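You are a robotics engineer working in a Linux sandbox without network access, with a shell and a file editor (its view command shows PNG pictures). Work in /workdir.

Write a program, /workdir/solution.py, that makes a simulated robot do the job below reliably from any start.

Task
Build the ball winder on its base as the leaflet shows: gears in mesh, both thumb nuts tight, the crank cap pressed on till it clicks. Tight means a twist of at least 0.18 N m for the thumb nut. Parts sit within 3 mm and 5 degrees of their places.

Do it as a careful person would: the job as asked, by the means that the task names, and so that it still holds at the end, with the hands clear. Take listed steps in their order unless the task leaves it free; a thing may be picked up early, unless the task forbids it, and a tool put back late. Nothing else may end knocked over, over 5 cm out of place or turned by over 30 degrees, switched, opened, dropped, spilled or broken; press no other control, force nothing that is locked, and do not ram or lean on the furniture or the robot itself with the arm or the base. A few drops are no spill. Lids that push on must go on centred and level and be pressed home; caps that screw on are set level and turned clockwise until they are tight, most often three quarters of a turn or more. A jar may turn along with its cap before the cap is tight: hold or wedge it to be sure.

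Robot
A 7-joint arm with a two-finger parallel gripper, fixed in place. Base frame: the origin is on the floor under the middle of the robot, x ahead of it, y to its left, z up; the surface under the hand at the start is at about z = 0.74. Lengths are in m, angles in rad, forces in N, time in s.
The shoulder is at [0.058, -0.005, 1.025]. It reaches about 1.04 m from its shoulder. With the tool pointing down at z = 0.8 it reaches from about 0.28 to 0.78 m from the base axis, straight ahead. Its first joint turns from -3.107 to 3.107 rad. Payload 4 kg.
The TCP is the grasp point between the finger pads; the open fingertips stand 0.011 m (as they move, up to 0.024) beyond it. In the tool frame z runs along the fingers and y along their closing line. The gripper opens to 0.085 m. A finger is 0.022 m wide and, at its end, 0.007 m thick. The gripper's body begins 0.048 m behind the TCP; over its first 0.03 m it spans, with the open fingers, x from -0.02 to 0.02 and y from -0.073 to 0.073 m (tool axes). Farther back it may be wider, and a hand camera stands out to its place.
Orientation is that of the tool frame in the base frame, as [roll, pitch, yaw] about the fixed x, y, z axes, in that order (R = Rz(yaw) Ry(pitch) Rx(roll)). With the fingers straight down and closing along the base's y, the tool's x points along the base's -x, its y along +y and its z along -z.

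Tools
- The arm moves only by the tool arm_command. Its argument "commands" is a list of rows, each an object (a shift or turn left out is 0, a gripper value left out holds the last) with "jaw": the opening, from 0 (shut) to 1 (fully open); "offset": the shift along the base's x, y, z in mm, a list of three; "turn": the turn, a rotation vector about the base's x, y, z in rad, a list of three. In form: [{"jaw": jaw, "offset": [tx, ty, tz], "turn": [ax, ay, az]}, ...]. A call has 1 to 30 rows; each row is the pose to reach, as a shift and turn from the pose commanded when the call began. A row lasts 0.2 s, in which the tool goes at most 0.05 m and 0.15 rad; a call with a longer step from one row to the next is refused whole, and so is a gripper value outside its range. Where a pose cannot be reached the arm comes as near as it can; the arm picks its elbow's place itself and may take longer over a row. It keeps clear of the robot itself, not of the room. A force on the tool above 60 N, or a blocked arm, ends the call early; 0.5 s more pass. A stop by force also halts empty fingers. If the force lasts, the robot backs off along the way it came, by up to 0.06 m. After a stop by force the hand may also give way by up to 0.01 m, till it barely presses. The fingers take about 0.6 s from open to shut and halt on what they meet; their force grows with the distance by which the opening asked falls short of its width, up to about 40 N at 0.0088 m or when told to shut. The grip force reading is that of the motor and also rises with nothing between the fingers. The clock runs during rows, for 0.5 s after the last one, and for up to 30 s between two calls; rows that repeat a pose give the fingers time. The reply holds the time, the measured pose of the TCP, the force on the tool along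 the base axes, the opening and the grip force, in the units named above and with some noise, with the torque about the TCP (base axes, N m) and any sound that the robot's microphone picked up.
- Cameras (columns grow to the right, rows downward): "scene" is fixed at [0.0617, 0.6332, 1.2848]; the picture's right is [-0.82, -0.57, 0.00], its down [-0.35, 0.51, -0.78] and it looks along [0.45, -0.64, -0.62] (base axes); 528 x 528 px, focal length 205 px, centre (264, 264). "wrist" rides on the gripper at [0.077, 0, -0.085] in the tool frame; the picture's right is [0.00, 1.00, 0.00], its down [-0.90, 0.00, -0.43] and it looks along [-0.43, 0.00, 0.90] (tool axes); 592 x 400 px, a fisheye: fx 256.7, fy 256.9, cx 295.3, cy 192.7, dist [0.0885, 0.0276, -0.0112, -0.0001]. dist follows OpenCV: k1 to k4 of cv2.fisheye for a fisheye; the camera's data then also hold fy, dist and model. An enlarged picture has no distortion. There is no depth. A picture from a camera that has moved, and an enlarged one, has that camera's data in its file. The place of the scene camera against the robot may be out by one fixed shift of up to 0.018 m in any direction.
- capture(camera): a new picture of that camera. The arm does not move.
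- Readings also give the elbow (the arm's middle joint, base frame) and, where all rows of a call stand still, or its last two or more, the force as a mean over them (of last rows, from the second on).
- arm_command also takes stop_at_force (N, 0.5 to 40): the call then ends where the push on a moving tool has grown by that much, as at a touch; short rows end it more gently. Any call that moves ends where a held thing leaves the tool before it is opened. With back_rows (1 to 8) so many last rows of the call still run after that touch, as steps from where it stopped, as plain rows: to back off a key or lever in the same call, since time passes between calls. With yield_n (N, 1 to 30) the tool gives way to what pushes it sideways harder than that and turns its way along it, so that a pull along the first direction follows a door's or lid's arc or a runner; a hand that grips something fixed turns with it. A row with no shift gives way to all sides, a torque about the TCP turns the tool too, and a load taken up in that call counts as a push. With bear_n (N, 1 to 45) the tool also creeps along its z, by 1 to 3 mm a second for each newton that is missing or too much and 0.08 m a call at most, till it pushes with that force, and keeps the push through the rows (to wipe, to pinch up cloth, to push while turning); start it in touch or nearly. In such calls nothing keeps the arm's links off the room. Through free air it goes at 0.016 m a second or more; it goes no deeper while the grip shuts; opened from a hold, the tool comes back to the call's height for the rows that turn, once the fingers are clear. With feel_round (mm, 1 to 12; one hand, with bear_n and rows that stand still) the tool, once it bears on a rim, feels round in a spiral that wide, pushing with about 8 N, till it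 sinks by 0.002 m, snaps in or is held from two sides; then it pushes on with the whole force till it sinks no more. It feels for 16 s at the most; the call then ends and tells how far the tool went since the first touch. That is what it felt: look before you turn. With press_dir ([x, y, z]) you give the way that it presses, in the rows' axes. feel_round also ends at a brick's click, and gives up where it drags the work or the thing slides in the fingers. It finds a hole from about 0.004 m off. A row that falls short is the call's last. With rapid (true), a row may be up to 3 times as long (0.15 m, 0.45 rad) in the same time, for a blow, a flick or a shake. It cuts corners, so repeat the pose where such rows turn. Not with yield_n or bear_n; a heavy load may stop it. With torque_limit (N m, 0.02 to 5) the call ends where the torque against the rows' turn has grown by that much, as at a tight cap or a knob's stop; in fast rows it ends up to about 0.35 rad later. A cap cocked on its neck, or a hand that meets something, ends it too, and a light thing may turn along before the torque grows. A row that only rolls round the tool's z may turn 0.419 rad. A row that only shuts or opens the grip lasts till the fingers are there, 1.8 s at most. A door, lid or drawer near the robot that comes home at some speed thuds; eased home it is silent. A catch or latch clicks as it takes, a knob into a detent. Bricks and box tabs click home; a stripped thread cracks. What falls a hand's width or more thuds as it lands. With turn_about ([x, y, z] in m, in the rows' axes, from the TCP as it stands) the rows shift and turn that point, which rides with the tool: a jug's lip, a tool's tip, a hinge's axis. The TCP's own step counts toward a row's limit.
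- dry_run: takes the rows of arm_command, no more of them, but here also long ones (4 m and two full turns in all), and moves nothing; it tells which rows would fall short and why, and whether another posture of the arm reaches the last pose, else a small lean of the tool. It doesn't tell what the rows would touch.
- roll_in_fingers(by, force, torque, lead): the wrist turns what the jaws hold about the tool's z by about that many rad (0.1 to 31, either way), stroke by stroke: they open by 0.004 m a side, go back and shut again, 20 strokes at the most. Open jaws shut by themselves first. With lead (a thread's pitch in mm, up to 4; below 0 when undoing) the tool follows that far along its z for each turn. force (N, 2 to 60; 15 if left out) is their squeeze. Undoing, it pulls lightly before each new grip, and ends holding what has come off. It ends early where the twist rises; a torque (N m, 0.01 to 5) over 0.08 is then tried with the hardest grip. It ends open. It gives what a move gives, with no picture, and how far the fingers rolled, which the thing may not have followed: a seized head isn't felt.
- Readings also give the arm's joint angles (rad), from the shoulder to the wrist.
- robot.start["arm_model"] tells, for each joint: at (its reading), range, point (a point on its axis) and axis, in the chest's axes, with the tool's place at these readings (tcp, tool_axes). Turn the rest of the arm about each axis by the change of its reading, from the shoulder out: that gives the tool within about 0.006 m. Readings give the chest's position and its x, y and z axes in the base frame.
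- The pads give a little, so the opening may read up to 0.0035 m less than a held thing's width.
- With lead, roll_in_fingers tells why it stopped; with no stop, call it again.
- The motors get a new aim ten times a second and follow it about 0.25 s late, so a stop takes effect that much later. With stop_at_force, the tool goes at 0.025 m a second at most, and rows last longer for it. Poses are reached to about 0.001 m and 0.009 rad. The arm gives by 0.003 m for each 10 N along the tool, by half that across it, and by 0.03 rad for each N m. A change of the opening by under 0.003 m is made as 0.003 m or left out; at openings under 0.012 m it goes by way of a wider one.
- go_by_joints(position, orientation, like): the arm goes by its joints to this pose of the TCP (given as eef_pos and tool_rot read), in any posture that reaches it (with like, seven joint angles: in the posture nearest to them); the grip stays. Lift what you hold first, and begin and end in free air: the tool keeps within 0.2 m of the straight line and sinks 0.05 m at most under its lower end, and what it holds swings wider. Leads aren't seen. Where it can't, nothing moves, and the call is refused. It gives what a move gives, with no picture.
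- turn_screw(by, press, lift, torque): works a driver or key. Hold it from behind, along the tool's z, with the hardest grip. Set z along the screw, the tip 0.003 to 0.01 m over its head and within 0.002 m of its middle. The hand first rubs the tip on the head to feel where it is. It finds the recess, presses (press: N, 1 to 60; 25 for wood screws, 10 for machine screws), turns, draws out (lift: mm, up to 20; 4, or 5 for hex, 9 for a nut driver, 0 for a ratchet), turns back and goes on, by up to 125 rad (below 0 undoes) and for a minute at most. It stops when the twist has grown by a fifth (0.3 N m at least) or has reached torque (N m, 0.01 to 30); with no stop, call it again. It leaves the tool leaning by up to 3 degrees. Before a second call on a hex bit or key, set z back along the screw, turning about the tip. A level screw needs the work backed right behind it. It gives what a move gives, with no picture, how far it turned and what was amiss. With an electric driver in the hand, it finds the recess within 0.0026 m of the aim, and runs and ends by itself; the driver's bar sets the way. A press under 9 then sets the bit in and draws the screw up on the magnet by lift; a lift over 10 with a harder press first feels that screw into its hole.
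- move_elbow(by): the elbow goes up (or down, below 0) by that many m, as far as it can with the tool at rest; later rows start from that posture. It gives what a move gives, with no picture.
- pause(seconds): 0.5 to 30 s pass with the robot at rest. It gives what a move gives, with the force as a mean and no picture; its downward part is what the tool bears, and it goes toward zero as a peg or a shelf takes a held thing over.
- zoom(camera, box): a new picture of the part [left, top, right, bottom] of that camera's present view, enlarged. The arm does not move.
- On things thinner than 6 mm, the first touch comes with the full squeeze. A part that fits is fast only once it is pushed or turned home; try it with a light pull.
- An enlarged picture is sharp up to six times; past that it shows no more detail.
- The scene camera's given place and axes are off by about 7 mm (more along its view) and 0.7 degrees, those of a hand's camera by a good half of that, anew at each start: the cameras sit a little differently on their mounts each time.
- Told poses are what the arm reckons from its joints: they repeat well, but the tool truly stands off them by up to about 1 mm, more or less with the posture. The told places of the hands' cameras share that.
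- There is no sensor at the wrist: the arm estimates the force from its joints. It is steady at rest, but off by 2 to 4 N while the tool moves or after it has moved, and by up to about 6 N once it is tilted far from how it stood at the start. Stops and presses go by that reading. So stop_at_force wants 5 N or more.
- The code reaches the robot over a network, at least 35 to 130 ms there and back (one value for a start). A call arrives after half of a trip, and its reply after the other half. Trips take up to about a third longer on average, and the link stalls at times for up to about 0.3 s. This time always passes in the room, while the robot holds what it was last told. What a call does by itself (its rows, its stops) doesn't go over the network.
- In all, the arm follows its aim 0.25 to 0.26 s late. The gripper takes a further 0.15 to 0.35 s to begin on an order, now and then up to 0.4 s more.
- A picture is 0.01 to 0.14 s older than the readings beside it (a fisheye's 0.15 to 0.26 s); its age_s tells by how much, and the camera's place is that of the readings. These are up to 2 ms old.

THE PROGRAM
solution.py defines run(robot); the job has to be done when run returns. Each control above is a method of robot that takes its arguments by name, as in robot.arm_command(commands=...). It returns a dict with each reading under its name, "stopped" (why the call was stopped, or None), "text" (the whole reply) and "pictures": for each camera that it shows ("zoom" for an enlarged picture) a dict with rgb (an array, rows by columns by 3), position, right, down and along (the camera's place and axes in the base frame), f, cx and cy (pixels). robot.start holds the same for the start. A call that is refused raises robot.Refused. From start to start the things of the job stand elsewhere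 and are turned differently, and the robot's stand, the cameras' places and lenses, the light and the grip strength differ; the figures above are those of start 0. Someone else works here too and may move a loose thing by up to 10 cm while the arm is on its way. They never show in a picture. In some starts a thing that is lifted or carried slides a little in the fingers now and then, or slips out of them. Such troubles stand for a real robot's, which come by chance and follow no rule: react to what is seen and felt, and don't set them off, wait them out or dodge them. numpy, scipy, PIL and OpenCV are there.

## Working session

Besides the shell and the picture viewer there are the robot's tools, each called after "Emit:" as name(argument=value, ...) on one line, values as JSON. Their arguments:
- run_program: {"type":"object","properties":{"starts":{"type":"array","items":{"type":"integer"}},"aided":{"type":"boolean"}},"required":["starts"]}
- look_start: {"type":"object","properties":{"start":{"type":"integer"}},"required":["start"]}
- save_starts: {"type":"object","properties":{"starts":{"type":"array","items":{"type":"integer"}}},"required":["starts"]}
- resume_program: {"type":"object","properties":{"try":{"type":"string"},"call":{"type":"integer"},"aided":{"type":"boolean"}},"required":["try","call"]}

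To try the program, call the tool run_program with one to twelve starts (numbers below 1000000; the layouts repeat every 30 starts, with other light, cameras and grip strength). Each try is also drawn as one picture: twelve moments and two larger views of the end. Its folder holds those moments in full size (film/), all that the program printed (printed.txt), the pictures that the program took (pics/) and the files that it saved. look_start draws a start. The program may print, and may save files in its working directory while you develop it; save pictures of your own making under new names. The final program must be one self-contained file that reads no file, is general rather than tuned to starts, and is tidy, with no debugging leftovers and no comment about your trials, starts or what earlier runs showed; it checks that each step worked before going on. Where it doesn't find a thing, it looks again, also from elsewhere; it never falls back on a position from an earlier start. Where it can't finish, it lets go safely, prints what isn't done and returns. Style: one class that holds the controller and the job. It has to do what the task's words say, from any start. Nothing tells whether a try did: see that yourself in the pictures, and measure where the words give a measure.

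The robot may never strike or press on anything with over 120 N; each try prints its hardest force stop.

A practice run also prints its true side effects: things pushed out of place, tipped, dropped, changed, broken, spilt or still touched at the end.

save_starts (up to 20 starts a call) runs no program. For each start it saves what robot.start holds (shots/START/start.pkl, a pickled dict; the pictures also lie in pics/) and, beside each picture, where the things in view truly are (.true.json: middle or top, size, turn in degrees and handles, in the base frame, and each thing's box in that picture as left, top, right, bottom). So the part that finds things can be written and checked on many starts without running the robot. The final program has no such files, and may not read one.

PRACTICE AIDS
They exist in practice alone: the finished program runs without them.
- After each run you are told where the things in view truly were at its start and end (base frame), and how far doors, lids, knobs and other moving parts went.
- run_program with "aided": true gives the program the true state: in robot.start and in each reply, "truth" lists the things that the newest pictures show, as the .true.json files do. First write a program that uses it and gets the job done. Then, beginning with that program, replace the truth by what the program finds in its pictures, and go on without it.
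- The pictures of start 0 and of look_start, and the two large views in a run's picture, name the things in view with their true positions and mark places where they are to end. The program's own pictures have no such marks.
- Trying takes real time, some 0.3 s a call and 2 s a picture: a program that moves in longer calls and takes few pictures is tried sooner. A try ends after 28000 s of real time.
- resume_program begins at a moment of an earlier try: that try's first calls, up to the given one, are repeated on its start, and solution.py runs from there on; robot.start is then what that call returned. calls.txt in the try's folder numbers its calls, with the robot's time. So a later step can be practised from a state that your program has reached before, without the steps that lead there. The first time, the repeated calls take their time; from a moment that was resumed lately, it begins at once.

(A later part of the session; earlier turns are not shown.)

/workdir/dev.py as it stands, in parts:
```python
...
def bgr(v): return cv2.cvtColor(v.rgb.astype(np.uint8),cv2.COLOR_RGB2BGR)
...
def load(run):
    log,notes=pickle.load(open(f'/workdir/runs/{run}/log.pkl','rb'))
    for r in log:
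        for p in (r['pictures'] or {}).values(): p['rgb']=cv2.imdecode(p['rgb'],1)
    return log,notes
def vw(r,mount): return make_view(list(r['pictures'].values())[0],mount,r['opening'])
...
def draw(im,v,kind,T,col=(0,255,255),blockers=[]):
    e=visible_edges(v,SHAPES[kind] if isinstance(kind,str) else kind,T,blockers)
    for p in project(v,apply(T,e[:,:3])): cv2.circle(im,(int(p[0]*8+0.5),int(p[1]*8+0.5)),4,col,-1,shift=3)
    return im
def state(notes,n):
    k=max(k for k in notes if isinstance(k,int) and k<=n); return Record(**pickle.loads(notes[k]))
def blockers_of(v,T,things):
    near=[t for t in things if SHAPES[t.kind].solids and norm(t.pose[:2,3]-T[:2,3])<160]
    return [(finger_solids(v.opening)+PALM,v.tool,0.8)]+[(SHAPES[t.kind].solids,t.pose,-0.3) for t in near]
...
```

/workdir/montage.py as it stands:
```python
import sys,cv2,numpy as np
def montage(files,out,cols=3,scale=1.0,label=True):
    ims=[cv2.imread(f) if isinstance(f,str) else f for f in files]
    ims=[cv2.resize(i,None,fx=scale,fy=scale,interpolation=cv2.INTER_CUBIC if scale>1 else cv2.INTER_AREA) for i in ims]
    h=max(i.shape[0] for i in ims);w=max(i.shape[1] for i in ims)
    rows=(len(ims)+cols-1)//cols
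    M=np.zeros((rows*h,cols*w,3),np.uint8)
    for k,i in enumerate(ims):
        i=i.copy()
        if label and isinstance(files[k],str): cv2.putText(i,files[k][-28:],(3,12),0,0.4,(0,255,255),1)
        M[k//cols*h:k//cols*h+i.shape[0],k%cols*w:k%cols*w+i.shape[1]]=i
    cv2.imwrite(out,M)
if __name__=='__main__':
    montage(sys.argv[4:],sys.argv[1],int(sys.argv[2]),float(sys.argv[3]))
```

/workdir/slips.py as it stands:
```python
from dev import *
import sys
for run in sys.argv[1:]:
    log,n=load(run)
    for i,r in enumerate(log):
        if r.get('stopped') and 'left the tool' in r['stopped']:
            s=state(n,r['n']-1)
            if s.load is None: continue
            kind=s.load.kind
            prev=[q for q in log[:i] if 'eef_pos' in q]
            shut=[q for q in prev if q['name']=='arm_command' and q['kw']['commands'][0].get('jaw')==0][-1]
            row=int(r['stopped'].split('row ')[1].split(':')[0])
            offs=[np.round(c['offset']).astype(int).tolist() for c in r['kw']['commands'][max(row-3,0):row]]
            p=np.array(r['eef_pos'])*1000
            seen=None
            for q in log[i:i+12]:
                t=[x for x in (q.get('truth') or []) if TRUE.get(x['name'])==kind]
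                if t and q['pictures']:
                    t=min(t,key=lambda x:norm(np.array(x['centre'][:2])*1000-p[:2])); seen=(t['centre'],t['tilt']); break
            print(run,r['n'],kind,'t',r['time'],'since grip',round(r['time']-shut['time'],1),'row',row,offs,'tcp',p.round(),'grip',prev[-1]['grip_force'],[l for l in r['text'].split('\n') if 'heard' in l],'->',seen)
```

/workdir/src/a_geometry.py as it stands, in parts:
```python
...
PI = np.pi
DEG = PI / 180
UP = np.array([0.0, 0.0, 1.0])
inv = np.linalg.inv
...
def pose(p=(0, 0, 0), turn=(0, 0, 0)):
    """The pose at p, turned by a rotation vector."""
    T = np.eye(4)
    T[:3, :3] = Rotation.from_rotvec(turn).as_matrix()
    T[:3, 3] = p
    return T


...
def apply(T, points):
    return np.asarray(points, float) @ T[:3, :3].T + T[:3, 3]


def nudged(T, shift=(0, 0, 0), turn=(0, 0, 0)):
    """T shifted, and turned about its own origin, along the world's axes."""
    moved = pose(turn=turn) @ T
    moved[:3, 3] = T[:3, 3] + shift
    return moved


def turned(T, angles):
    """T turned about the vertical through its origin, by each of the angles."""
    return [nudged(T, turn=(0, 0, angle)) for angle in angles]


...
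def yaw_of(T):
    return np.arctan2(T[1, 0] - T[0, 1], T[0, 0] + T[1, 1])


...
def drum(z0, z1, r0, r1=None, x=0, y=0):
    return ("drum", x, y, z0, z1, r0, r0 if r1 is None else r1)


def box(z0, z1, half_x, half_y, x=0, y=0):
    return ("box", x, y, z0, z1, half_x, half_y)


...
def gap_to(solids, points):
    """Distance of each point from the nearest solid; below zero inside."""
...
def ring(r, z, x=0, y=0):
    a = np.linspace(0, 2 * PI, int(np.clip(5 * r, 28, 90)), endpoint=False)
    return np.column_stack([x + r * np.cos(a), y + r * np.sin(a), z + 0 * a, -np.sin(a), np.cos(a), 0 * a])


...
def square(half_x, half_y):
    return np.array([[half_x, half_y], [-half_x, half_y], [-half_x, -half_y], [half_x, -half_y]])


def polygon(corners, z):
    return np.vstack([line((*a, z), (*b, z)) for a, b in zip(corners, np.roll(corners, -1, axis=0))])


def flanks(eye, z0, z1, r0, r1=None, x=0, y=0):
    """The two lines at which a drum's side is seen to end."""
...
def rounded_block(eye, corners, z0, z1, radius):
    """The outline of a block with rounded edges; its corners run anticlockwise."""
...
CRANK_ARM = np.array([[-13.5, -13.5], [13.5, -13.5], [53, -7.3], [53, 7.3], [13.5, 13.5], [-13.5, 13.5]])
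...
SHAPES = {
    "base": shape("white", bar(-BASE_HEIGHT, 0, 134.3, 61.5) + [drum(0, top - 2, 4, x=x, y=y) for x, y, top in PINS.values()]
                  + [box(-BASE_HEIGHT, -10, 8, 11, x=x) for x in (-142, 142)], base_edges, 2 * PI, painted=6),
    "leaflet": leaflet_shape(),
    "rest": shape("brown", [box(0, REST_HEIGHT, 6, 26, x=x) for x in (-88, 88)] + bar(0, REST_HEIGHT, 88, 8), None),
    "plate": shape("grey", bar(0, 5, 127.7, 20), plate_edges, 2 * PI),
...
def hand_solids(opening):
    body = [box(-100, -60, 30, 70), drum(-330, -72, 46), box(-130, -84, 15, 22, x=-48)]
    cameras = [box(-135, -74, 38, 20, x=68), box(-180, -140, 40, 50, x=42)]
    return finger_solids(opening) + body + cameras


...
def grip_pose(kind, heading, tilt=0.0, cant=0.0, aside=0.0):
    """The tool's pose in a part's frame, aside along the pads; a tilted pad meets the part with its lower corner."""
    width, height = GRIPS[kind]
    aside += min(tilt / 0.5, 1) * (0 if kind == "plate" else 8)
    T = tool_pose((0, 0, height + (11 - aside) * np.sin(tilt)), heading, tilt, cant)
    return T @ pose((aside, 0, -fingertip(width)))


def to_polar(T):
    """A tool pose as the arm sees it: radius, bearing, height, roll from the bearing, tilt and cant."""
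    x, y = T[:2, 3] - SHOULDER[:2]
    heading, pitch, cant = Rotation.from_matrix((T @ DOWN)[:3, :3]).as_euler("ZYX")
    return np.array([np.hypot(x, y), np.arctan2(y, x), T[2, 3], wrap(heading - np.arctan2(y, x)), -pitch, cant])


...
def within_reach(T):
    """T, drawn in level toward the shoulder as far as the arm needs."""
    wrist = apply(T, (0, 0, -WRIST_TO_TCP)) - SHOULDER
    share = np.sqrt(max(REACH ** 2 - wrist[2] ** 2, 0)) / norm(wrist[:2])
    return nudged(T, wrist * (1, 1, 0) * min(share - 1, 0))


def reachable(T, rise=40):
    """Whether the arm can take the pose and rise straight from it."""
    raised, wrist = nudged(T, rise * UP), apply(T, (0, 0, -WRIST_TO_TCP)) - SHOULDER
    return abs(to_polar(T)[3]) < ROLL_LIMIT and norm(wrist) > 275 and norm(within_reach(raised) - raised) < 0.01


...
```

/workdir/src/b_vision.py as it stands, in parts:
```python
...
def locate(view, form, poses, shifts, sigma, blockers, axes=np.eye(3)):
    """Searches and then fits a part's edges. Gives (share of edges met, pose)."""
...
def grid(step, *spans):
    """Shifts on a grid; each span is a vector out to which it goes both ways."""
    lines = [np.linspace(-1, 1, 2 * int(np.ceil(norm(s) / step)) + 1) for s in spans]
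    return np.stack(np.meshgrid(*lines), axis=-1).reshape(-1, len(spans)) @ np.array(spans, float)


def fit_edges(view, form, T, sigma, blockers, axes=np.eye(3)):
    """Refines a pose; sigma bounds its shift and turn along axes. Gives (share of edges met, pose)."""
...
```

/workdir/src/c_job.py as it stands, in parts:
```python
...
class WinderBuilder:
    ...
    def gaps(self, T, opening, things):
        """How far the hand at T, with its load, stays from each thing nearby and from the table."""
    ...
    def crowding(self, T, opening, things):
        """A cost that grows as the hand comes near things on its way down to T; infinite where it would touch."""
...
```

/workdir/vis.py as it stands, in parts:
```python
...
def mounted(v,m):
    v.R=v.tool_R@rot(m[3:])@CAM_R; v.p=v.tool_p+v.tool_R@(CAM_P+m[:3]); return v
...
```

```bash
cd /workdir && ls runs | tail -30; ls start0/pics; cat /tmp/pre.py; ls runs/023_start6; cat runs/023_start6/say.txt | tail -80 | cut -c1-220
```

```text
010_start1
010_start12
010_start13
010_start19
010_start2
010_start26
010_start3
010_start6
010_start8
010_start9
011_start0
012_start0
013_start0
014_start0
015_start0
016_start0
017_start0
018_start0
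019_start0
020_start0
021_start0
022_start0
023_start1
023_start2
023_start3
023_start4
023_start5
023_start6
023_start7
023_start8
000_scene.json
000_scene.png
000_wrist.json
000_wrist.png
def tell(r=None):
    if r is not None: self.reading=r; self.aim=self.measured()
    r=self.reading
    say(' | '.join(l for l in r['text'].split('\n') if not l.startswith(('chest','elbow','joints allow','joint ang','grip_f'))))
    v=self.zoom_on('nut',self.base@pose((115,0,36)))
    say([ (t['centre'],t['yaw'],t['tilt'],t['foot_top_z']) for t in TAP.log[-1]['truth'] if t['name']=='thumb nut'][-1:], v.tool[:3,3])
def spin(angle, step=0.41, **kw):
    n=int(abs(angle)/step)+1
    axis=-self.aim[:3,2]
    rows=[{'turn':(axis*angle*min(k,n)/n).tolist()} for k in range(1,n+3)]
    self.reading=self.robot.arm_command(commands=rows,**kw)
    self.aim=self.measured() if self.reading['stopped'] else nudged(self.aim,turn=axis*angle)
def brief(tag=''):
    r=self.reading
    say(tag,r['time'],r['eef_pos'],r['tool_rot'],r.get('mean force',r['wrist_force']),r['moment'],r['gripper_width'],r['grip_force'],r['joint angles'][2],r['joint angles'][6],(r['stopped'] or '')[:60])
def nut():
    self.robot.zoom(camera='wrist',box=[250,150,350,250])
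    say([ (t['centre'],t['yaw'],t['tilt'],t['foot_top_z']) for t in TAP.log[-1]['truth'] if t['name']=='thumb nut'][-1:])
def avg(n=8):
    m=[]
    for k in range(n):
        self.reading=self.robot.pause(seconds=0.5); m.append(self.reading['moment'][2])
    say('avg',round(np.mean(m),3),round(np.std(m),3), [l for l in self.reading['text'].split('\n') if 'sound' in l or 'heard' in l])
calls.txt
film
film.png
log.pkl
pics
printed.txt
say.txt
solution.py
[452] sight 0.81 [-0.35  0.34  0.  ]
[452] align [-0.32  0.06 -0.46] [2.31 5.4  1.33]
[455] load 0.77 0.84 [-0.07  0.08  0.  ] 0.0 | free 0.77 [-0.46  0.06  0.48] [-0.01 -0.42 -0.  ]
[455] sight 0.85 [-0.43  0.55  0.  ]
[455] align [ 0.45  0.48 -0.6 ] [-4.3  -0.39  1.5 ]
[457] lower 4.9 [0.4, 0.7, 1.2] stopped in row 12: the force o
[457] time: 895.8 | eef_pos: [0.6358, 0.0056, 0.8269] | wrist_force: [0.4, 0.7, 1.2] | moment: [-0.11, 0.12, -0.03] | stopped in row 12: the force on the tool changed by as much as was asked; the commanded pose now lies 
[458] lower 4.5 [-1.9, 0.7, 9.4] 
[458] time: 897.1 | eef_pos: [0.6362, 0.0056, 0.8265] | wrist_force: [-1.9, 0.7, 9.4] | moment: [-0.13, 0.18, -0.05]
[459] lower 3.5 [-5.2, 2.2, 18.1] 
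[459] time: 898.5 | eef_pos: [0.6359, 0.0054, 0.8255] | wrist_force: [-5.2, 2.2, 18.1] | moment: [-0.36, 0.33, -0.04] | heard: snap
[462] sight 0.83 [-0.4   0.23  0.  ]
[462] confirm cap 0.84 [-0.02 -0.02  0.98] -0.0
[462] == cone small 29
[465] examine cone [0.64] [ 791.84 -371.35  740.  ] -0.0 moved [-0.47  0.09]
[465] take cone [817.64 -26.89 816.11  -3.11  21.    -0.  ] 42 False
[469] width 29.6 30.5
[470] held 0.79 [-24.77   0.14  72.49] planned [-24.44  -0.    72.14] turn [-0.22 -0.22  0.18]
[472] load 0.79 0.85 [0.   0.01 0.  ] 0.0 | free 0.87 [0.01 0.2  0.07] [-0.19  0.06 -0.  ]
[472] sight 0.0 [0. 0. 0.]
[472] align [-0.06 -0.21  0.51] [ 0.08 -0.07  0.22]
[473] lower -0.1 [0.8, 2.4, -0.2] 
[478] examine cone [0.72] [ 666.37 -309.91  740.  ] -0.0 moved [ 0.96 -0.27]
[478] take cone [680.97 -27.07 813.74  -2.93   0.    -0.  ] 42 True
[482] width 30.0 30.5
[483] held 0.75 [-0.59  0.16 74.02] planned [-0.   -0.   73.74] turn [-0.15 -0.02  0.11]
[483] goal [584.71  10.35 858.96   4.8    0.02   0.15]
[485] load 0.75 0.87 [-0.01 -0.   -0.  ] -0.0 | free 0.9 [ 0.14  0.13 -0.1 ] [-0.12  0.06 -0.  ]
[485] sight 0.81 [-0.3  -0.07 -0.  ]
[485] align [-0.63 -0.01  0.06] [-5.5   0.83  3.41]
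[488] load 0.75 0.86 [ 0. -0. -0.] 0.0 | free 0.88 [ 0.15  0.13 -0.09] [-0.12  0.06 -0.  ]
[488] sight 0.83 [-0.43 -0.18 -0.  ]
[488] align [ 0.06 -0.35 -0.48] [ 6.63 -0.39 -5.45]
[490] lower 14.2 [-0.1, -1.2, 2.1] stopped in row 13: the force o
[492] lower 13.8 [0.3, 3.1, 0.4] stopped in row 7: the force on
[494] lower 13.2 [0.4, 0.6, 2.3] stopped in row 7: the force on
[496] lower 14.2 [1.2, 0.7, 0.9] stopped in row 7: the force on
[498] lower 14.1 [-0.6, -0.1, 3.0] stopped in row 7: the force on
[500] lower 14.1 [2.1, 0.4, 2.0] stopped in row 8: the force on
[502] lower 14.0 [1.4, 0.5, 1.0] stopped in row 7: the force on
[504] lower 1.1 [0.1, -1.6, 4.0] 
[507] sight 0.7 [-0.03 -0.   -0.  ]
[507] confirm cone 0.84 [-0.22 -0.26  1.83] 0.0
[507] == guide corner 0
[510] examine guide [0.66] [ 571.19 -249.62  740.  ] 14.4 moved [-1.25  0.23]
[510] take guide [564.38 -25.99 774.65  -4.64  28.     0.  ] 32 False
[514] width 19.9 30.7
[515] held 0.65 [-12.06   0.12  32.94] planned [-12.28  -0.    32.72] turn [-0.04 -0.09 -0.42]
[517] load 0.65 0.66 [ 0.02 -0.02 -0.06] 1.4 | free 0.77 [-0.66 -0.04  1.16] [ 0.65  0.27 -1.28]
[517] sight 0.0 [0. 0. 0.]
[517] align [ 0.45 -0.3   0.88] [ -1.46  -1.67 -28.02]
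[519] load 0.65 0.68 [ 0.03  0.01 -0.05] -0.1 | free 0.73 [-0.66 -0.02  1.18] [-0.02  0.27 -0.02]
[519] sight 0.0 [0. 0. 0.]
[519] align [-0.31  0.5  -0.76] [-1.14 -1.15 -0.85]
[521] lower 0.1 [0.5, 0.8, 1.0] 
[526] examine guide [0.64] [ 567.32 -237.75  740.  ] 13.0 moved [ 0.15 -0.31]
[526] take guide [555.78 -25.05 774.65  -6.95  28.     0.  ] 32 False
[530] width 19.9 31.1
[531] held 0.62 [-11.94  -0.    32.63] planned [-12.28  -0.    32.72] turn [ 1.7   0.19 -2.93]
[533] load 0.62 0.66 [ 0.01 -0.02  0.  ] -0.1 | free 0.68 [-0.51  0.    0.79] [-0.09  0.13  0.04]
[533] sight 0.0 [0. 0. 0.]
[533] align [-0.83 -0.62  0.37] [  0.24  -0.08 236.55]
[535] load 0.62 0.62 [-0.01  0.02 -0.01] -0.1 | free 0.63 [-0.02  0.06  0.08] [-0.13  0.2   0.1 ]
[535] sight 0.0 [0. 0. 0.]
[535] align [-0.01 -0.18 -0.43] [-0.29  3.83  2.89]
[536] lower 0.2 [-1.6, 1.5, 1.8] stopped in row 14: the force o
[541] examine guide [0.59] [ 567.4  -237.72  740.  ] 28.7 moved [ 0.23 -0.28]
[541] take guide [555.83 -25.05 774.65  -6.23  28.    -0.  ] 32 False
[545] width 19.2 30.7
[546] held 0.6 [-12.2    0.02  32.62] planned [-12.28  -0.    32.72] turn [ 0.76  0.07 -1.73]
[548] load 0.6 0.62 [ 0.01 -0.01  0.  ] -3.0 | free 0.64 [-0.64  0.07  1.16] [-1.47  0.29  2.36]
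[548] sight 0.0 [0. 0. 0.]
[548] align [-0.2   0.02 -0.08] [-0.13  0.1  46.67]
[550] load 0.6 0.62 [ 0.03  0.03 -0.06] 1.5 | free 0.64 [-0.99  0.04  1.69] [ 0.6   0.32 -1.39]
[550] sight 0.0 [0. 0. 0.]
[550] align [-0.16 -0.27 -0.75] [  1.54  -1.35 -28.02]
[552] load 0.6 0.63 [ 0.08 -0.01 -0.06] 1.6 | free 0.62 [-1.02  0.01  1.75] [ 0.69  0.27 -1.44]
[552] sight 0.0 [0. 0. 0.]
[552] align [0.59 0.9  0.56] [  1.09  -1.11 -31.68]
[554] lower 0.0 [1.5, 1.0, 2.0] 
```

View /workdir/start0/pics/000_scene.png

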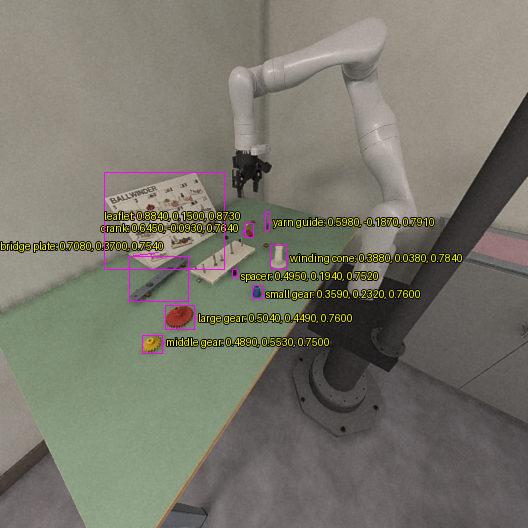

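View /workdir/runs/023_start6/film.png

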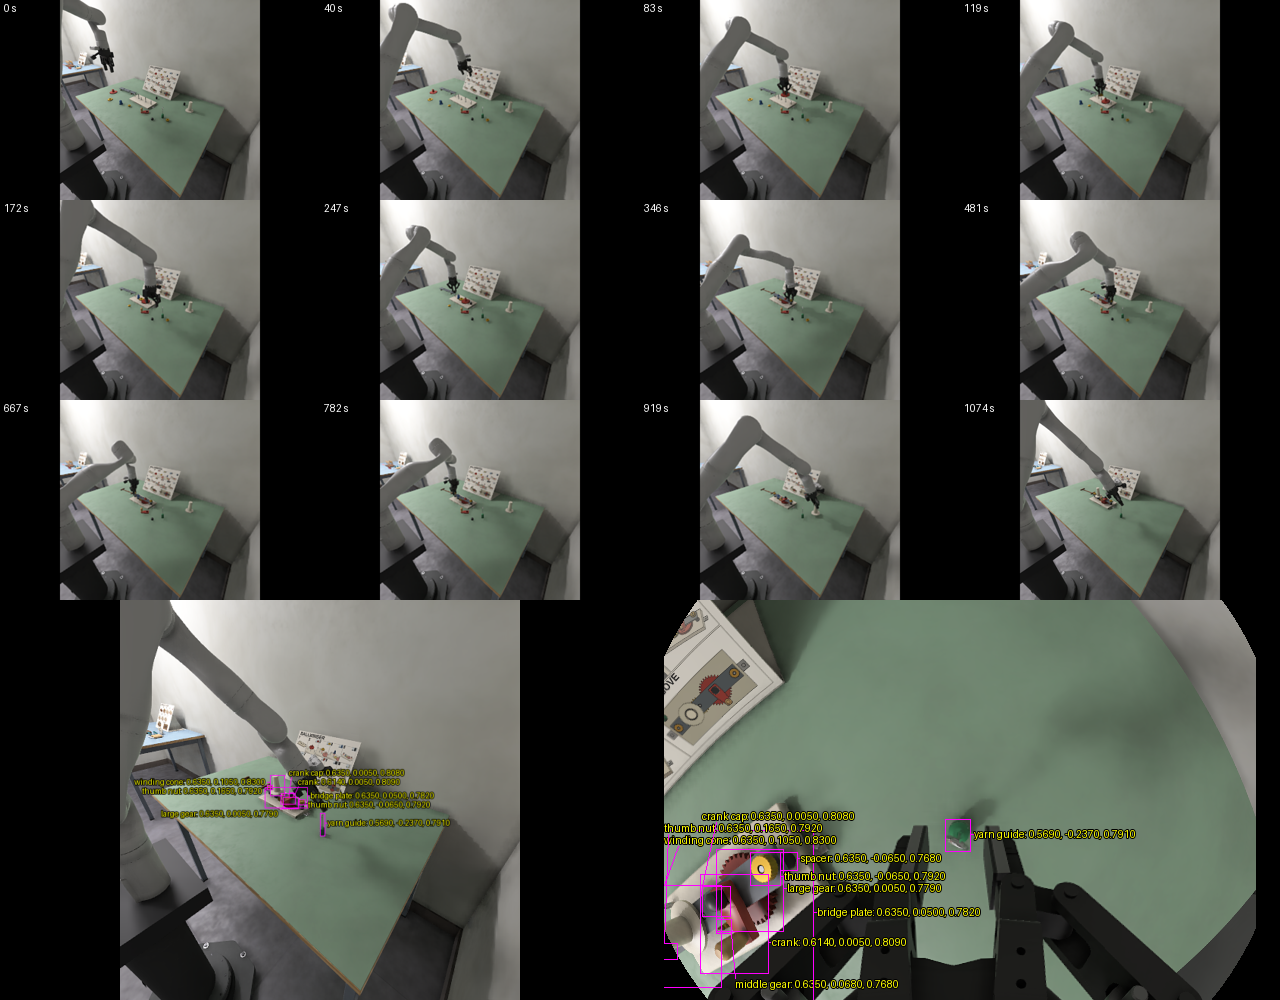

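```bash
cd /workdir && cat > /tmp/g1.py <<'E'
from dev import *
exec(open('/workdir/src/c_job.py').read())
say=lambda *a: print(*a)
log,n=load('023_start6')
s=state(n,526)
w=WinderBuilder.__new__(WinderBuilder); vars(w).update(vars(s))
th=[t for t in w.loose if t.kind=='guide'][0]
goals=w.goals('guide','corner',0)
print(to_polar(w.base)/[1,DEG,1,DEG,DEG,DEG],yaw_of(w.base)/DEG)
others=[t for t in w.fixed+w.loose if t is not th]
print([t.kind for t in others])
for heading in np.arange(24)*PI/12:
  for tilt in (28,36):
    grip=grip_pose('guide',heading,tilt*DEG)
    selfgap=gap_to(hand_solids(32), apply(inv(grip), SHAPES['guide'].skin)).min()
    T=goals[0]@grip
    g=w.gaps(T,30,others); g2=w.gaps(within_reach(nudged(T,45*UP)),30,others)
    print(round(heading/DEG),tilt,'self',round(selfgap,1),'reach',reachable(T),round(to_polar(T)[3]/DEG),g.min().round(1),g2.min().round(1), 'src',w.crowding(th.pose@grip,32,others))
E
python /tmp/g1.py
```

```text
[576.8    4.91 755.94 -94.88  -0.   180.  ] -89.97026653451917
['base', 'leaflet', 'large', 'middle', 'small', 'spacer', 'spacer', 'rest', 'plate', 'nut', 'nut', 'crank', 'cap', 'cone']
0 28 self 0.7 reach True -15 -19.9 -8.3 src 1.0011320885317332
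0 36 self 6.1 reach True -15 -19.3 -13.7 src 1.0508395003933304
15 28 self 0.7 reach True 0 -19.8 1.2 src 1.8454483165204214
15 36 self 6.0 reach True 0 -19.5 -9.4 src 1.9031081239812244
30 28 self 0.9 reach True 15 -22.1 1.5 src 2.9648696666511287
30 36 self 6.0 reach True 15 -28.9 -4.9 src 3.031116953812036
45 28 self 1.4 reach True 30 -29.4 3.8 src 4.357584929421466
45 36 self 6.0 reach True 30 -36.4 -4.8 src 4.431703998353847
60 28 self 2.1 reach True 45 -29.6 3.6 src 6.02175051009003
60 36 self 6.1 reach True 45 -36.8 -4.9 src 6.101683036918366
75 28 self 3.0 reach True 60 -22.8 1.3 src 7.955692551313549
75 36 self 6.0 reach True 61 -30.3 -4.9 src 8.038193637252238
90 28 self 4.0 reach True 75 -20.0 1.3 src 10.15809250612444
90 36 self 6.0 reach True 76 -19.9 -8.6 src 10.239011101479663
105 28 self 3.0 reach True 90 -19.5 -9.0 src 12.628140105797145
105 36 self 6.0 reach True 91 -19.5 -14.3 src 12.702792301643195
120 28 self 2.1 reach True 105 -12.7 -6.7 src inf
120 36 self 6.1 reach True 106 -10.1 -6.7 src inf
135 28 self 1.4 reach False 120 -5.0 -6.4 src inf
135 36 self 6.0 reach False 121 -0.9 -16.6 src inf
150 28 self 0.9 reach False 135 2.5 -13.1 src inf
150 36 self 6.0 reach False 135 2.6 -16.6 src inf
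165 28 self 0.7 reach False 150 5.6 -13.1 src inf
165 36 self 6.0 reach False 150 5.5 -16.5 src inf
180 28 self 0.7 reach False 165 7.1 -13.1 src 12.418154224436465
180 36 self 6.1 reach False 165 7.0 -15.2 src 12.493493529949781
195 28 self 0.7 reach False 180 6.7 -10.6 src 9.969765841420582
195 36 self 6.0 reach False 180 6.2 -16.6 src 10.050982428116262
210 28 self 0.9 reach False -165 3.5 -5.8 src 7.789068890332609
210 36 self 6.0 reach False -165 3.5 -16.1 src 7.87150648984281
225 28 self 1.4 reach False -150 1.1 1.5 src 5.876919500297824
225 36 self 6.0 reach False -150 1.1 -7.6 src 5.956487579737244
240 28 self 2.1 reach False -135 -1.2 7.5 src 4.234671214624996
240 36 self 6.1 reach False -136 -0.1 -1.5 src 4.308212009297175
255 28 self 3.0 reach False -120 -1.5 10.5 src 2.8640188838227
255 36 self 6.0 reach False -121 -1.5 7.3 src 2.9295788539146614
270 28 self 4.0 reach True -105 -1.3 12.9 src 1.7668111008201701
270 36 self 6.0 reach True -106 -1.3 12.9 src 1.8237857300603513
285 28 self 3.0 reach True -90 -3.3 12.0 src 0.9448475541552217
285 36 self 6.0 reach True -91 -3.3 12.0 src 0.9939768903465755
300 28 self 2.1 reach True -75 -3.7 13.0 src 0.3996811429744376
300 36 self 6.1 reach True -76 -5.4 13.0 src 0.4428882763303691
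315 28 self 1.4 reach True -60 -5.2 3.9 src 0.13244513606491976
315 36 self 6.0 reach True -61 -7.8 7.3 src 0.1725295030416299
330 28 self 0.9 reach True -45 -4.8 -0.5 src 0.14372669791152665
330 36 self 6.0 reach True -46 -6.9 0.4 src 0.18394589726493027
345 28 self 0.7 reach True -30 -12.2 -6.2 src 0.43350060679018043
345 36 self 6.0 reach True -30 -9.5 -6.2 src 0.47709250247310364
```

```bash
cd /workdir && python slips.py runs/023_start* 2>&1 | tail -1; python slips.py $(ls runs | grep 023) | cut -c1-260; python - <<'E'
import json
for x in json.load(open('/workdir/shots/0/pics/000_scene.true.json'))['things']:
    if x['name'] in ('yarn guide','winding cone','crank'): print(x)
E
cat > /tmp/v1.py <<'E'
from dev import *
log,n=load('023_start6')
ims=[]
for c in (465,478,485,507,510,526):
    v=vw(log[c-1],n['mount']); ims.append(bgr(v))
montage(ims,'/tmp/m.png',3,0.9)
E
python /tmp/v1.py
```

```text
FileNotFoundError: [Errno 2] No such file or directory: '/workdir/runs/runs/023_start1/log.pkl'
023_start1 254 nut t 509.4 since grip 2.8 row 9 [[-48, 19, 130], [-73, 29, 130], [-73, 29, 130]] tcp [ 682. -219.  898.] grip 34.9 ['heard: thud'] -> ([0.719, -0.229, 0.747], 0)
023_start1 370 crank t 763.0 since grip 3.5 row 13 [[69, 124, 130], [78, 147, 130], [85, 171, 130]] tcp [611. -14. 897.] grip 34.7 ['heard: thud'] -> ([0.644, -0.046, 0.753], 90)
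023_start2 172 nut t 316.1 since grip 1.7 row 5 [[0, 0, 98], [0, 0, 130], [0, 0, 130]] tcp [ 229. -583.  898.] grip 20.4 [] -> ([0.326, -0.534, 0.747], 180)
023_start3 221 nut t 401.0 since grip 12.2 row 4 [[0, 0, 53], [0, 0, 80], [0, 0, 80]] tcp [640. -13. 892.] grip 22.7 [] -> None
023_start4 101 spacer t 185.1 since grip 2.6 row 9 [[9, 63, 130], [10, 94, 130], [11, 125, 130]] tcp [ 607. -282.  900.] grip 29.7 ['heard: thud'] -> ([0.644, -0.318, 0.752], 0)
023_start5 430 cone t 844.9 since grip 63.3 row 11 [[-47, -15, 0], [-52, -16, 0], [-52, -16, 0]] tcp [ 447. -101.  943.] grip 29.3 ['heard: thud'] -> None
023_start8 44 large t 84.0 since grip 3.3 row 13 [[63, -178, 130], [67, -208, 130], [70, -238, 130]] tcp [582. 206. 905.] grip 44.5 [] -> ([0.384, 0.354, 0.76], 0)
023_start8 74 middle t 142.7 since grip 3.5 row 13 [[-23, -71, 75], [-23, -71, 47], [-23, -71, 20]] tcp [525. 495. 818.] grip 45.6 [] -> ([0.47, 0.519, 0.75], 0)
{'name': 'crank', 'centre': [0.645, -0.093, 0.764], 'size': [0.067, 0.027, 0.048], 'yaw': -35.0, 'tilt': 0, 'foot_top_z': [0.74, 0.788], 'box': [245, 223, 253, 237]}
{'name': 'winding cone', 'centre': [0.388, 0.038, 0.784], 'size': [0.068, 0.068, 0.088], 'yaw': 52.0, 'tilt': 0, 'foot_top_z': [0.74, 0.828], 'box': [270, 245, 286, 269]}
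{'name': 'yarn guide', 'centre': [0.598, -0.187, 0.791], 'size': [0.02, 0.02, 0.101], 'yaw': -72.0, 'tilt': 0, 'foot_top_z': [0.74, 0.841], 'box': [265, 211, 269, 230]}
```

View /tmp/m.png

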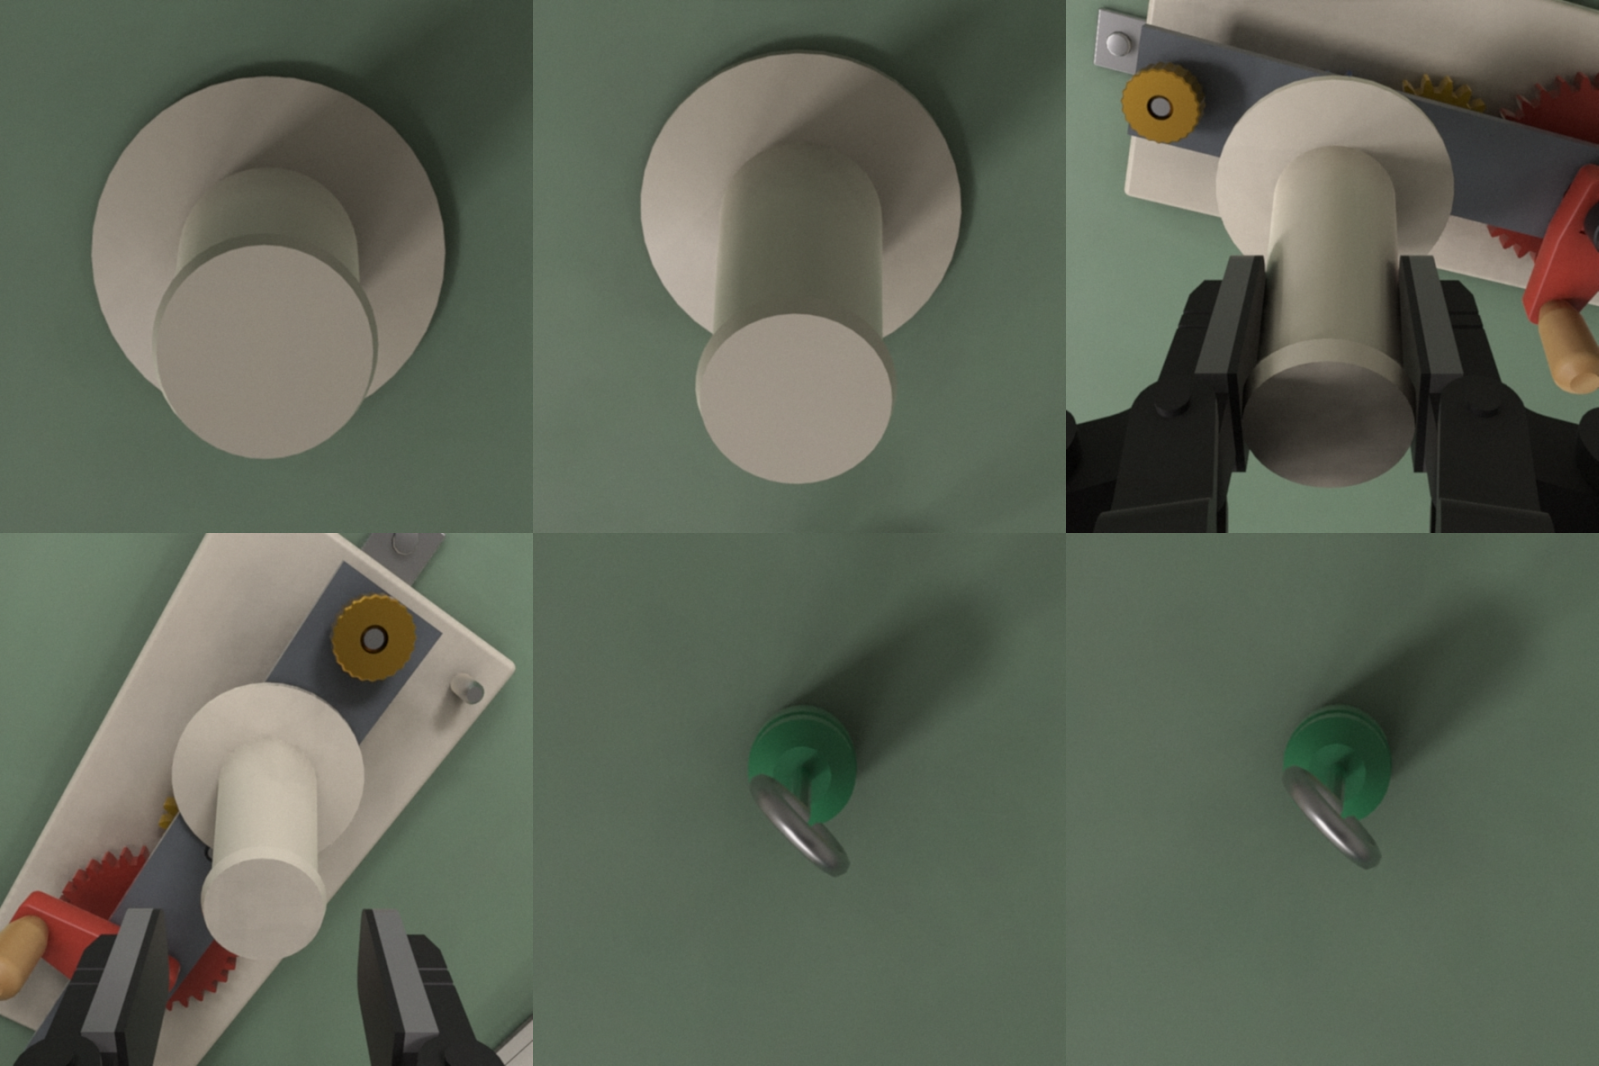

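```bash
cd /workdir && grep -h "crank" runs/023_start*/say.txt | grep -v map | grep -v recovered | cut -c1-150 | head -30; cat > /tmp/v2.py <<'E'
from dev import *
import re
ims=[]
for run in ('023_start6','023_start5','023_start8'):
    log,n=load(run)
    txt=open(f'/workdir/runs/{run}/say.txt').read()
    for m in list(re.finditer(r'\[(\d+)\] examine crank',txt))[:1]:
        c=int(m.group(1)); v=vw(log[c-1],n['mount']); s=state(n,c+1)
        th=[t for t in s.loose if t.kind=='crank'][0]
        best=[]
        for top in (12,13,14,15):
          for rad in (0.8,1.5,2.5):
            f=Record(**vars(SHAPES['crank'])); f.edges=lambda eye:[polygon(square(8.25,8.25),top),rounded_block(eye,CRANK_ARM,0,top,rad)]
            f.opaque=[box(0,top-.5,13,13),box(0,top-.5,11,11,x=22),box(0,top-.5,11,8,x=41)]+f.solids[3:]
            sh,T=locate(v,f,turned(th.pose,np.arange(-3,3.1)*DEG),grid(0.4,(3,0,0),(0,3,0)),[2,2,0,0,0,0.1],[])
            best.append((round(sh,2),top,rad,T,f))
        best.sort(key=lambda b:-b[0]); print([b[:3] for b in best[:5]])
        ims.append(draw(np.clip(bgr(v)*1.4,0,255).astype(np.uint8),v,best[0][4],best[0][3]))
montage(ims,'/tmp/m.png',3,0.9)
E
python /tmp/v2.py
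```

```text
[346] == crank large 29
[349] examine crank [0.52] [ 521.23 -174.8   740.  ] 1.2 moved [-0.61 -0.26]
[349] take crank [493.25 -20.76 766.47  21.94  -0.     0.  ] 39 False
[364] examine crank [0.59] [ 531.57 -167.08  740.  ] -91.0 moved [-0.11 -1.18]
[364] take crank [500.29 -19.51 766.47 108.51  -0.     0.  ] 39 True
[377] examine crank [0.27] [653.34 -75.57 740.  ] 60.7 moved [1.95 1.46]
[395] examine crank [0.34] [674.49 -45.63 740.  ] -132.2 moved [-1.28  4.95]
[414] examine crank [0.33] [676.38 -43.66 740.  ] -133.3 moved [0.5  3.79]
[414] TROUBLE no crank was found
[351] == crank large 29
[354] examine crank [0.51] [709.44 -49.   740.  ] 78.7 moved [-1.26 -1.22]
[354] take crank [651.29  -4.31 766.47 -96.96  -0.     0.  ] 39 True
[370] confirm crank 0.6 [ 0.32 -0.53  3.87] -0.9
[423] == crank large 29
[426] examine crank [0.58] [ 539.81 -109.56  740.  ] 129.8 moved [ 0.84 -1.29]
[426] take crank [492.16 -12.86 766.47 -37.35  -0.    -0.  ] 39 True
[442] confirm crank 0.61 [ 0.41 -0.22  3.49] -1.4
[(0.76, 15, 0.8), (0.68, 14, 0.8), (0.66, 15, 1.5), (0.59, 13, 2.5), (0.58, 12, 1.5)]
[(0.72, 14, 1.5), (0.7, 15, 0.8), (0.69, 14, 0.8), (0.67, 15, 2.5), (0.61, 15, 1.5)]
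```

View /tmp/m.png

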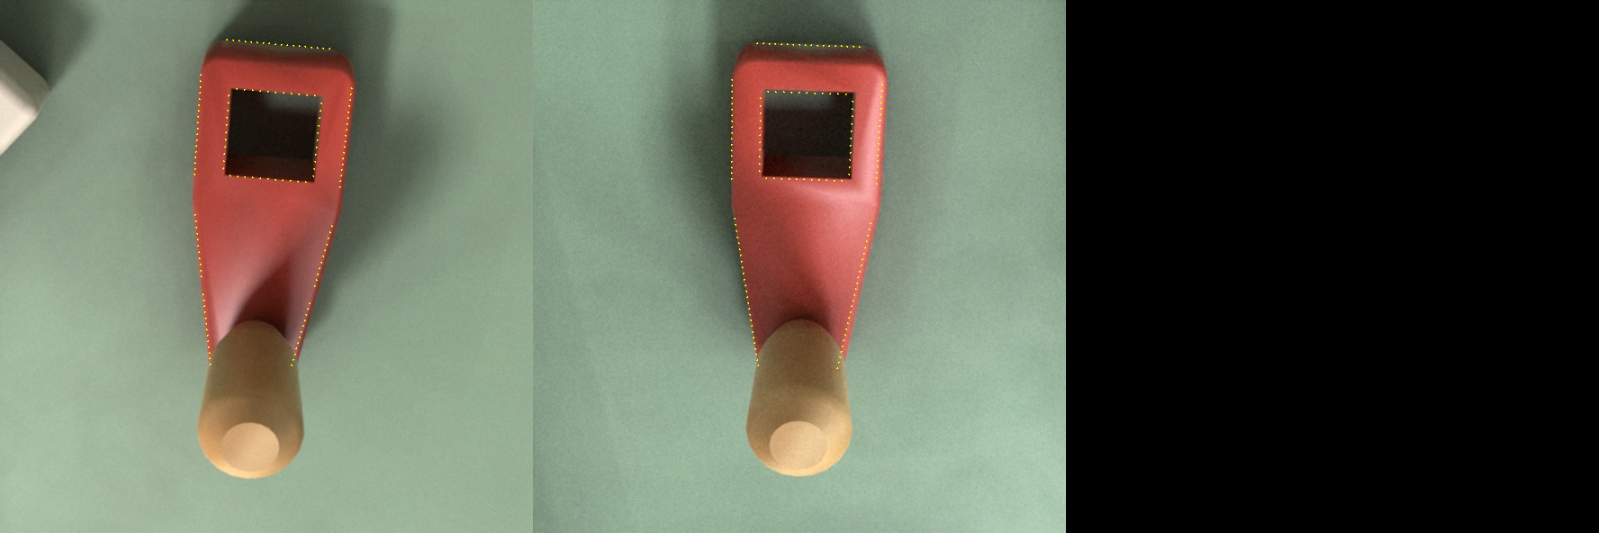

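```bash
cd /workdir && cat > /tmp/v3.py <<'E'
from dev import *
import re
data=[]
for run in ('023_start6','023_start5','023_start1'):
    log,n=load(run)
    txt=open(f'/workdir/runs/{run}/say.txt').read()
    for m in list(re.finditer(r'\[(\d+)\] examine crank \[0.[5-9]',txt)):
        c=int(m.group(1)); v=vw(log[c-1],n['mount']); s=state(n,c+1)
        th=[t for t in s.loose if t.kind=='crank'][0]
        data.append((v,th.pose,[]))
    for m in list(re.finditer(r'\[(\d+)\] confirm crank',txt)):
        c=int(m.group(1)); v=vw(log[c-1],n['mount']); s=state(n,c+2)
        data.append((v,nudged(s.mounted['crank','large'].pose,(0,0,0.6)),blockers_of(v,v.tool,[])))
def form(p):
    top,rad,hole,half,kx,kr,kt,r0,r1,tipw=p
    arm=np.array([[-half,-half],[half,-half],[53,-tipw],[53,tipw],[half,half],[-half,half]])
    f=Record(**vars(SHAPES['crank'])); f.edges=lambda eye:[polygon(square(hole,hole),top),rounded_block(eye,arm,0,top,rad),ring(kr,kt,kx),flanks(eye,16,42,r0,r1,x=kx)]
    f.opaque=[box(0,top-.5,12.8,12.8),box(0,10,11,10,x=22),box(0,10,11,7,x=41),drum(11,42,r0-.6,r1-.3,x=kx),drum(42,kt-.3,r1-.3,kr-.3,x=kx)]
    return f
p=np.array([14.5,1.2,8.25,13.5,44.5,4.5,48,7,9,7.3])
poses=[locate(v,form(p),turned(T,np.arange(-3,3.1)*DEG),grid(0.4,(3,0,0),(0,3,0)),[2,2,0,0,0,0.1],b)[1] for v,T,b in data]
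def score(p):
    return np.mean([fit_edges(v,form(p),T,np.array([2,2,0,0,0,0.1]),b)[0] for (v,_,b),T in zip(data,poses)])
best=score(p); print(len(data),best)
for it in range(3):
  for k in range(len(p)):
    for d in (0.6,-0.6,0.25,-0.25):
        q=p.copy(); q[k]+=d
        s=score(q)
        if s>best+0.002: best,p=s,q
  print(p,best)
ims=[]
for (v,_,b),T in zip(data,poses):
    sh,T=fit_edges(v,form(p),T,np.array([2,2,0,0,0,0.1]),b); print(sh)
    ims.append(draw(np.clip(bgr(v)*1.4,0,255).astype(np.uint8),v,form(p),T,blockers=b))
montage(ims,'/tmp/m.png',3,0.7)
E
python /tmp/v3.py
```

```text
6 0.4854051653023668
[15.35  0.85  7.65 13.5  45.1   4.5  48.    7.85  9.6   7.3 ] 0.6384795318212403
[15.35  1.45  7.65 13.5  45.1   4.75 48.25  8.1   9.6   7.3 ] 0.6650251703551197
[15.35  1.45  7.65 13.5  45.1   4.75 48.25  8.1   9.6   7.3 ] 0.6650251703551197
0.6345177664974619
0.8888888888888888
0.6161616161616161
0.8838383838383839
0.4717948717948718
0.494949494949495
```

View /tmp/m.png

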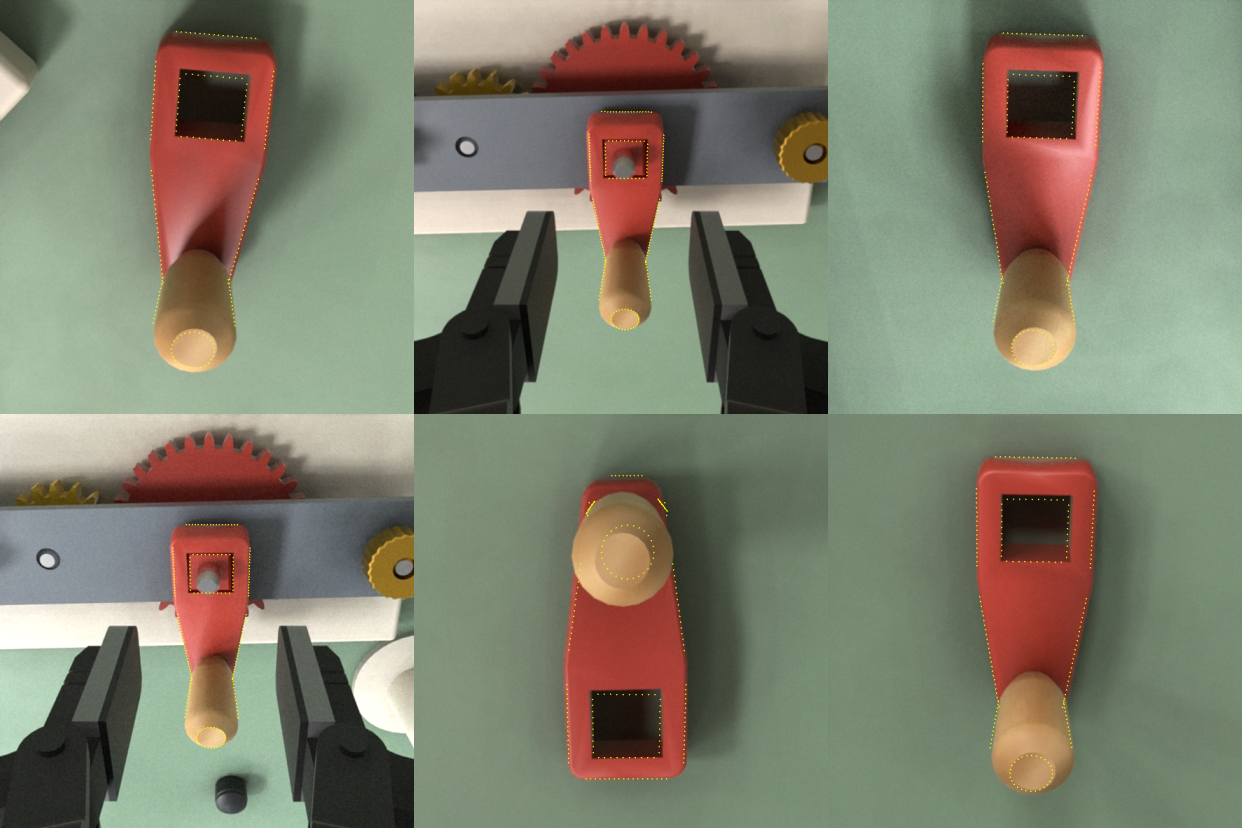

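```bash
cd /workdir && sed -i 's/^p=np.array.*/data=[d for d in data if not d[2]]\np=np.array([14.6,1.2,8.3,13.5,45,4.5,48,8,9.3,7.3])/; s/for it in range(3)/for it in range(4)/; s/for d in (0.6,-0.6,0.25,-0.25)/for d in (0.4,-0.4,0.15,-0.15)/' /tmp/v3.py && python /tmp/v3.py
```

```text
4 0.47954497861373524
[15.    0.65  8.55 13.5  45.    4.5  48.    8.    9.05  7.3 ] 0.5557088732929919
[14.75  0.65  8.55 13.5  45.15  4.5  47.85  8.    9.05  7.3 ] 0.590311986863711
[14.75  0.65  8.55 13.5  45.15  4.5  47.85  8.    9.05  7.3 ] 0.590311986863711
[14.75  0.65  8.55 13.5  45.15  4.5  47.85  8.    9.05  7.3 ] 0.590311986863711
0.6798029556650246
0.6666666666666666
0.49261083743842365
0.5221674876847291
```

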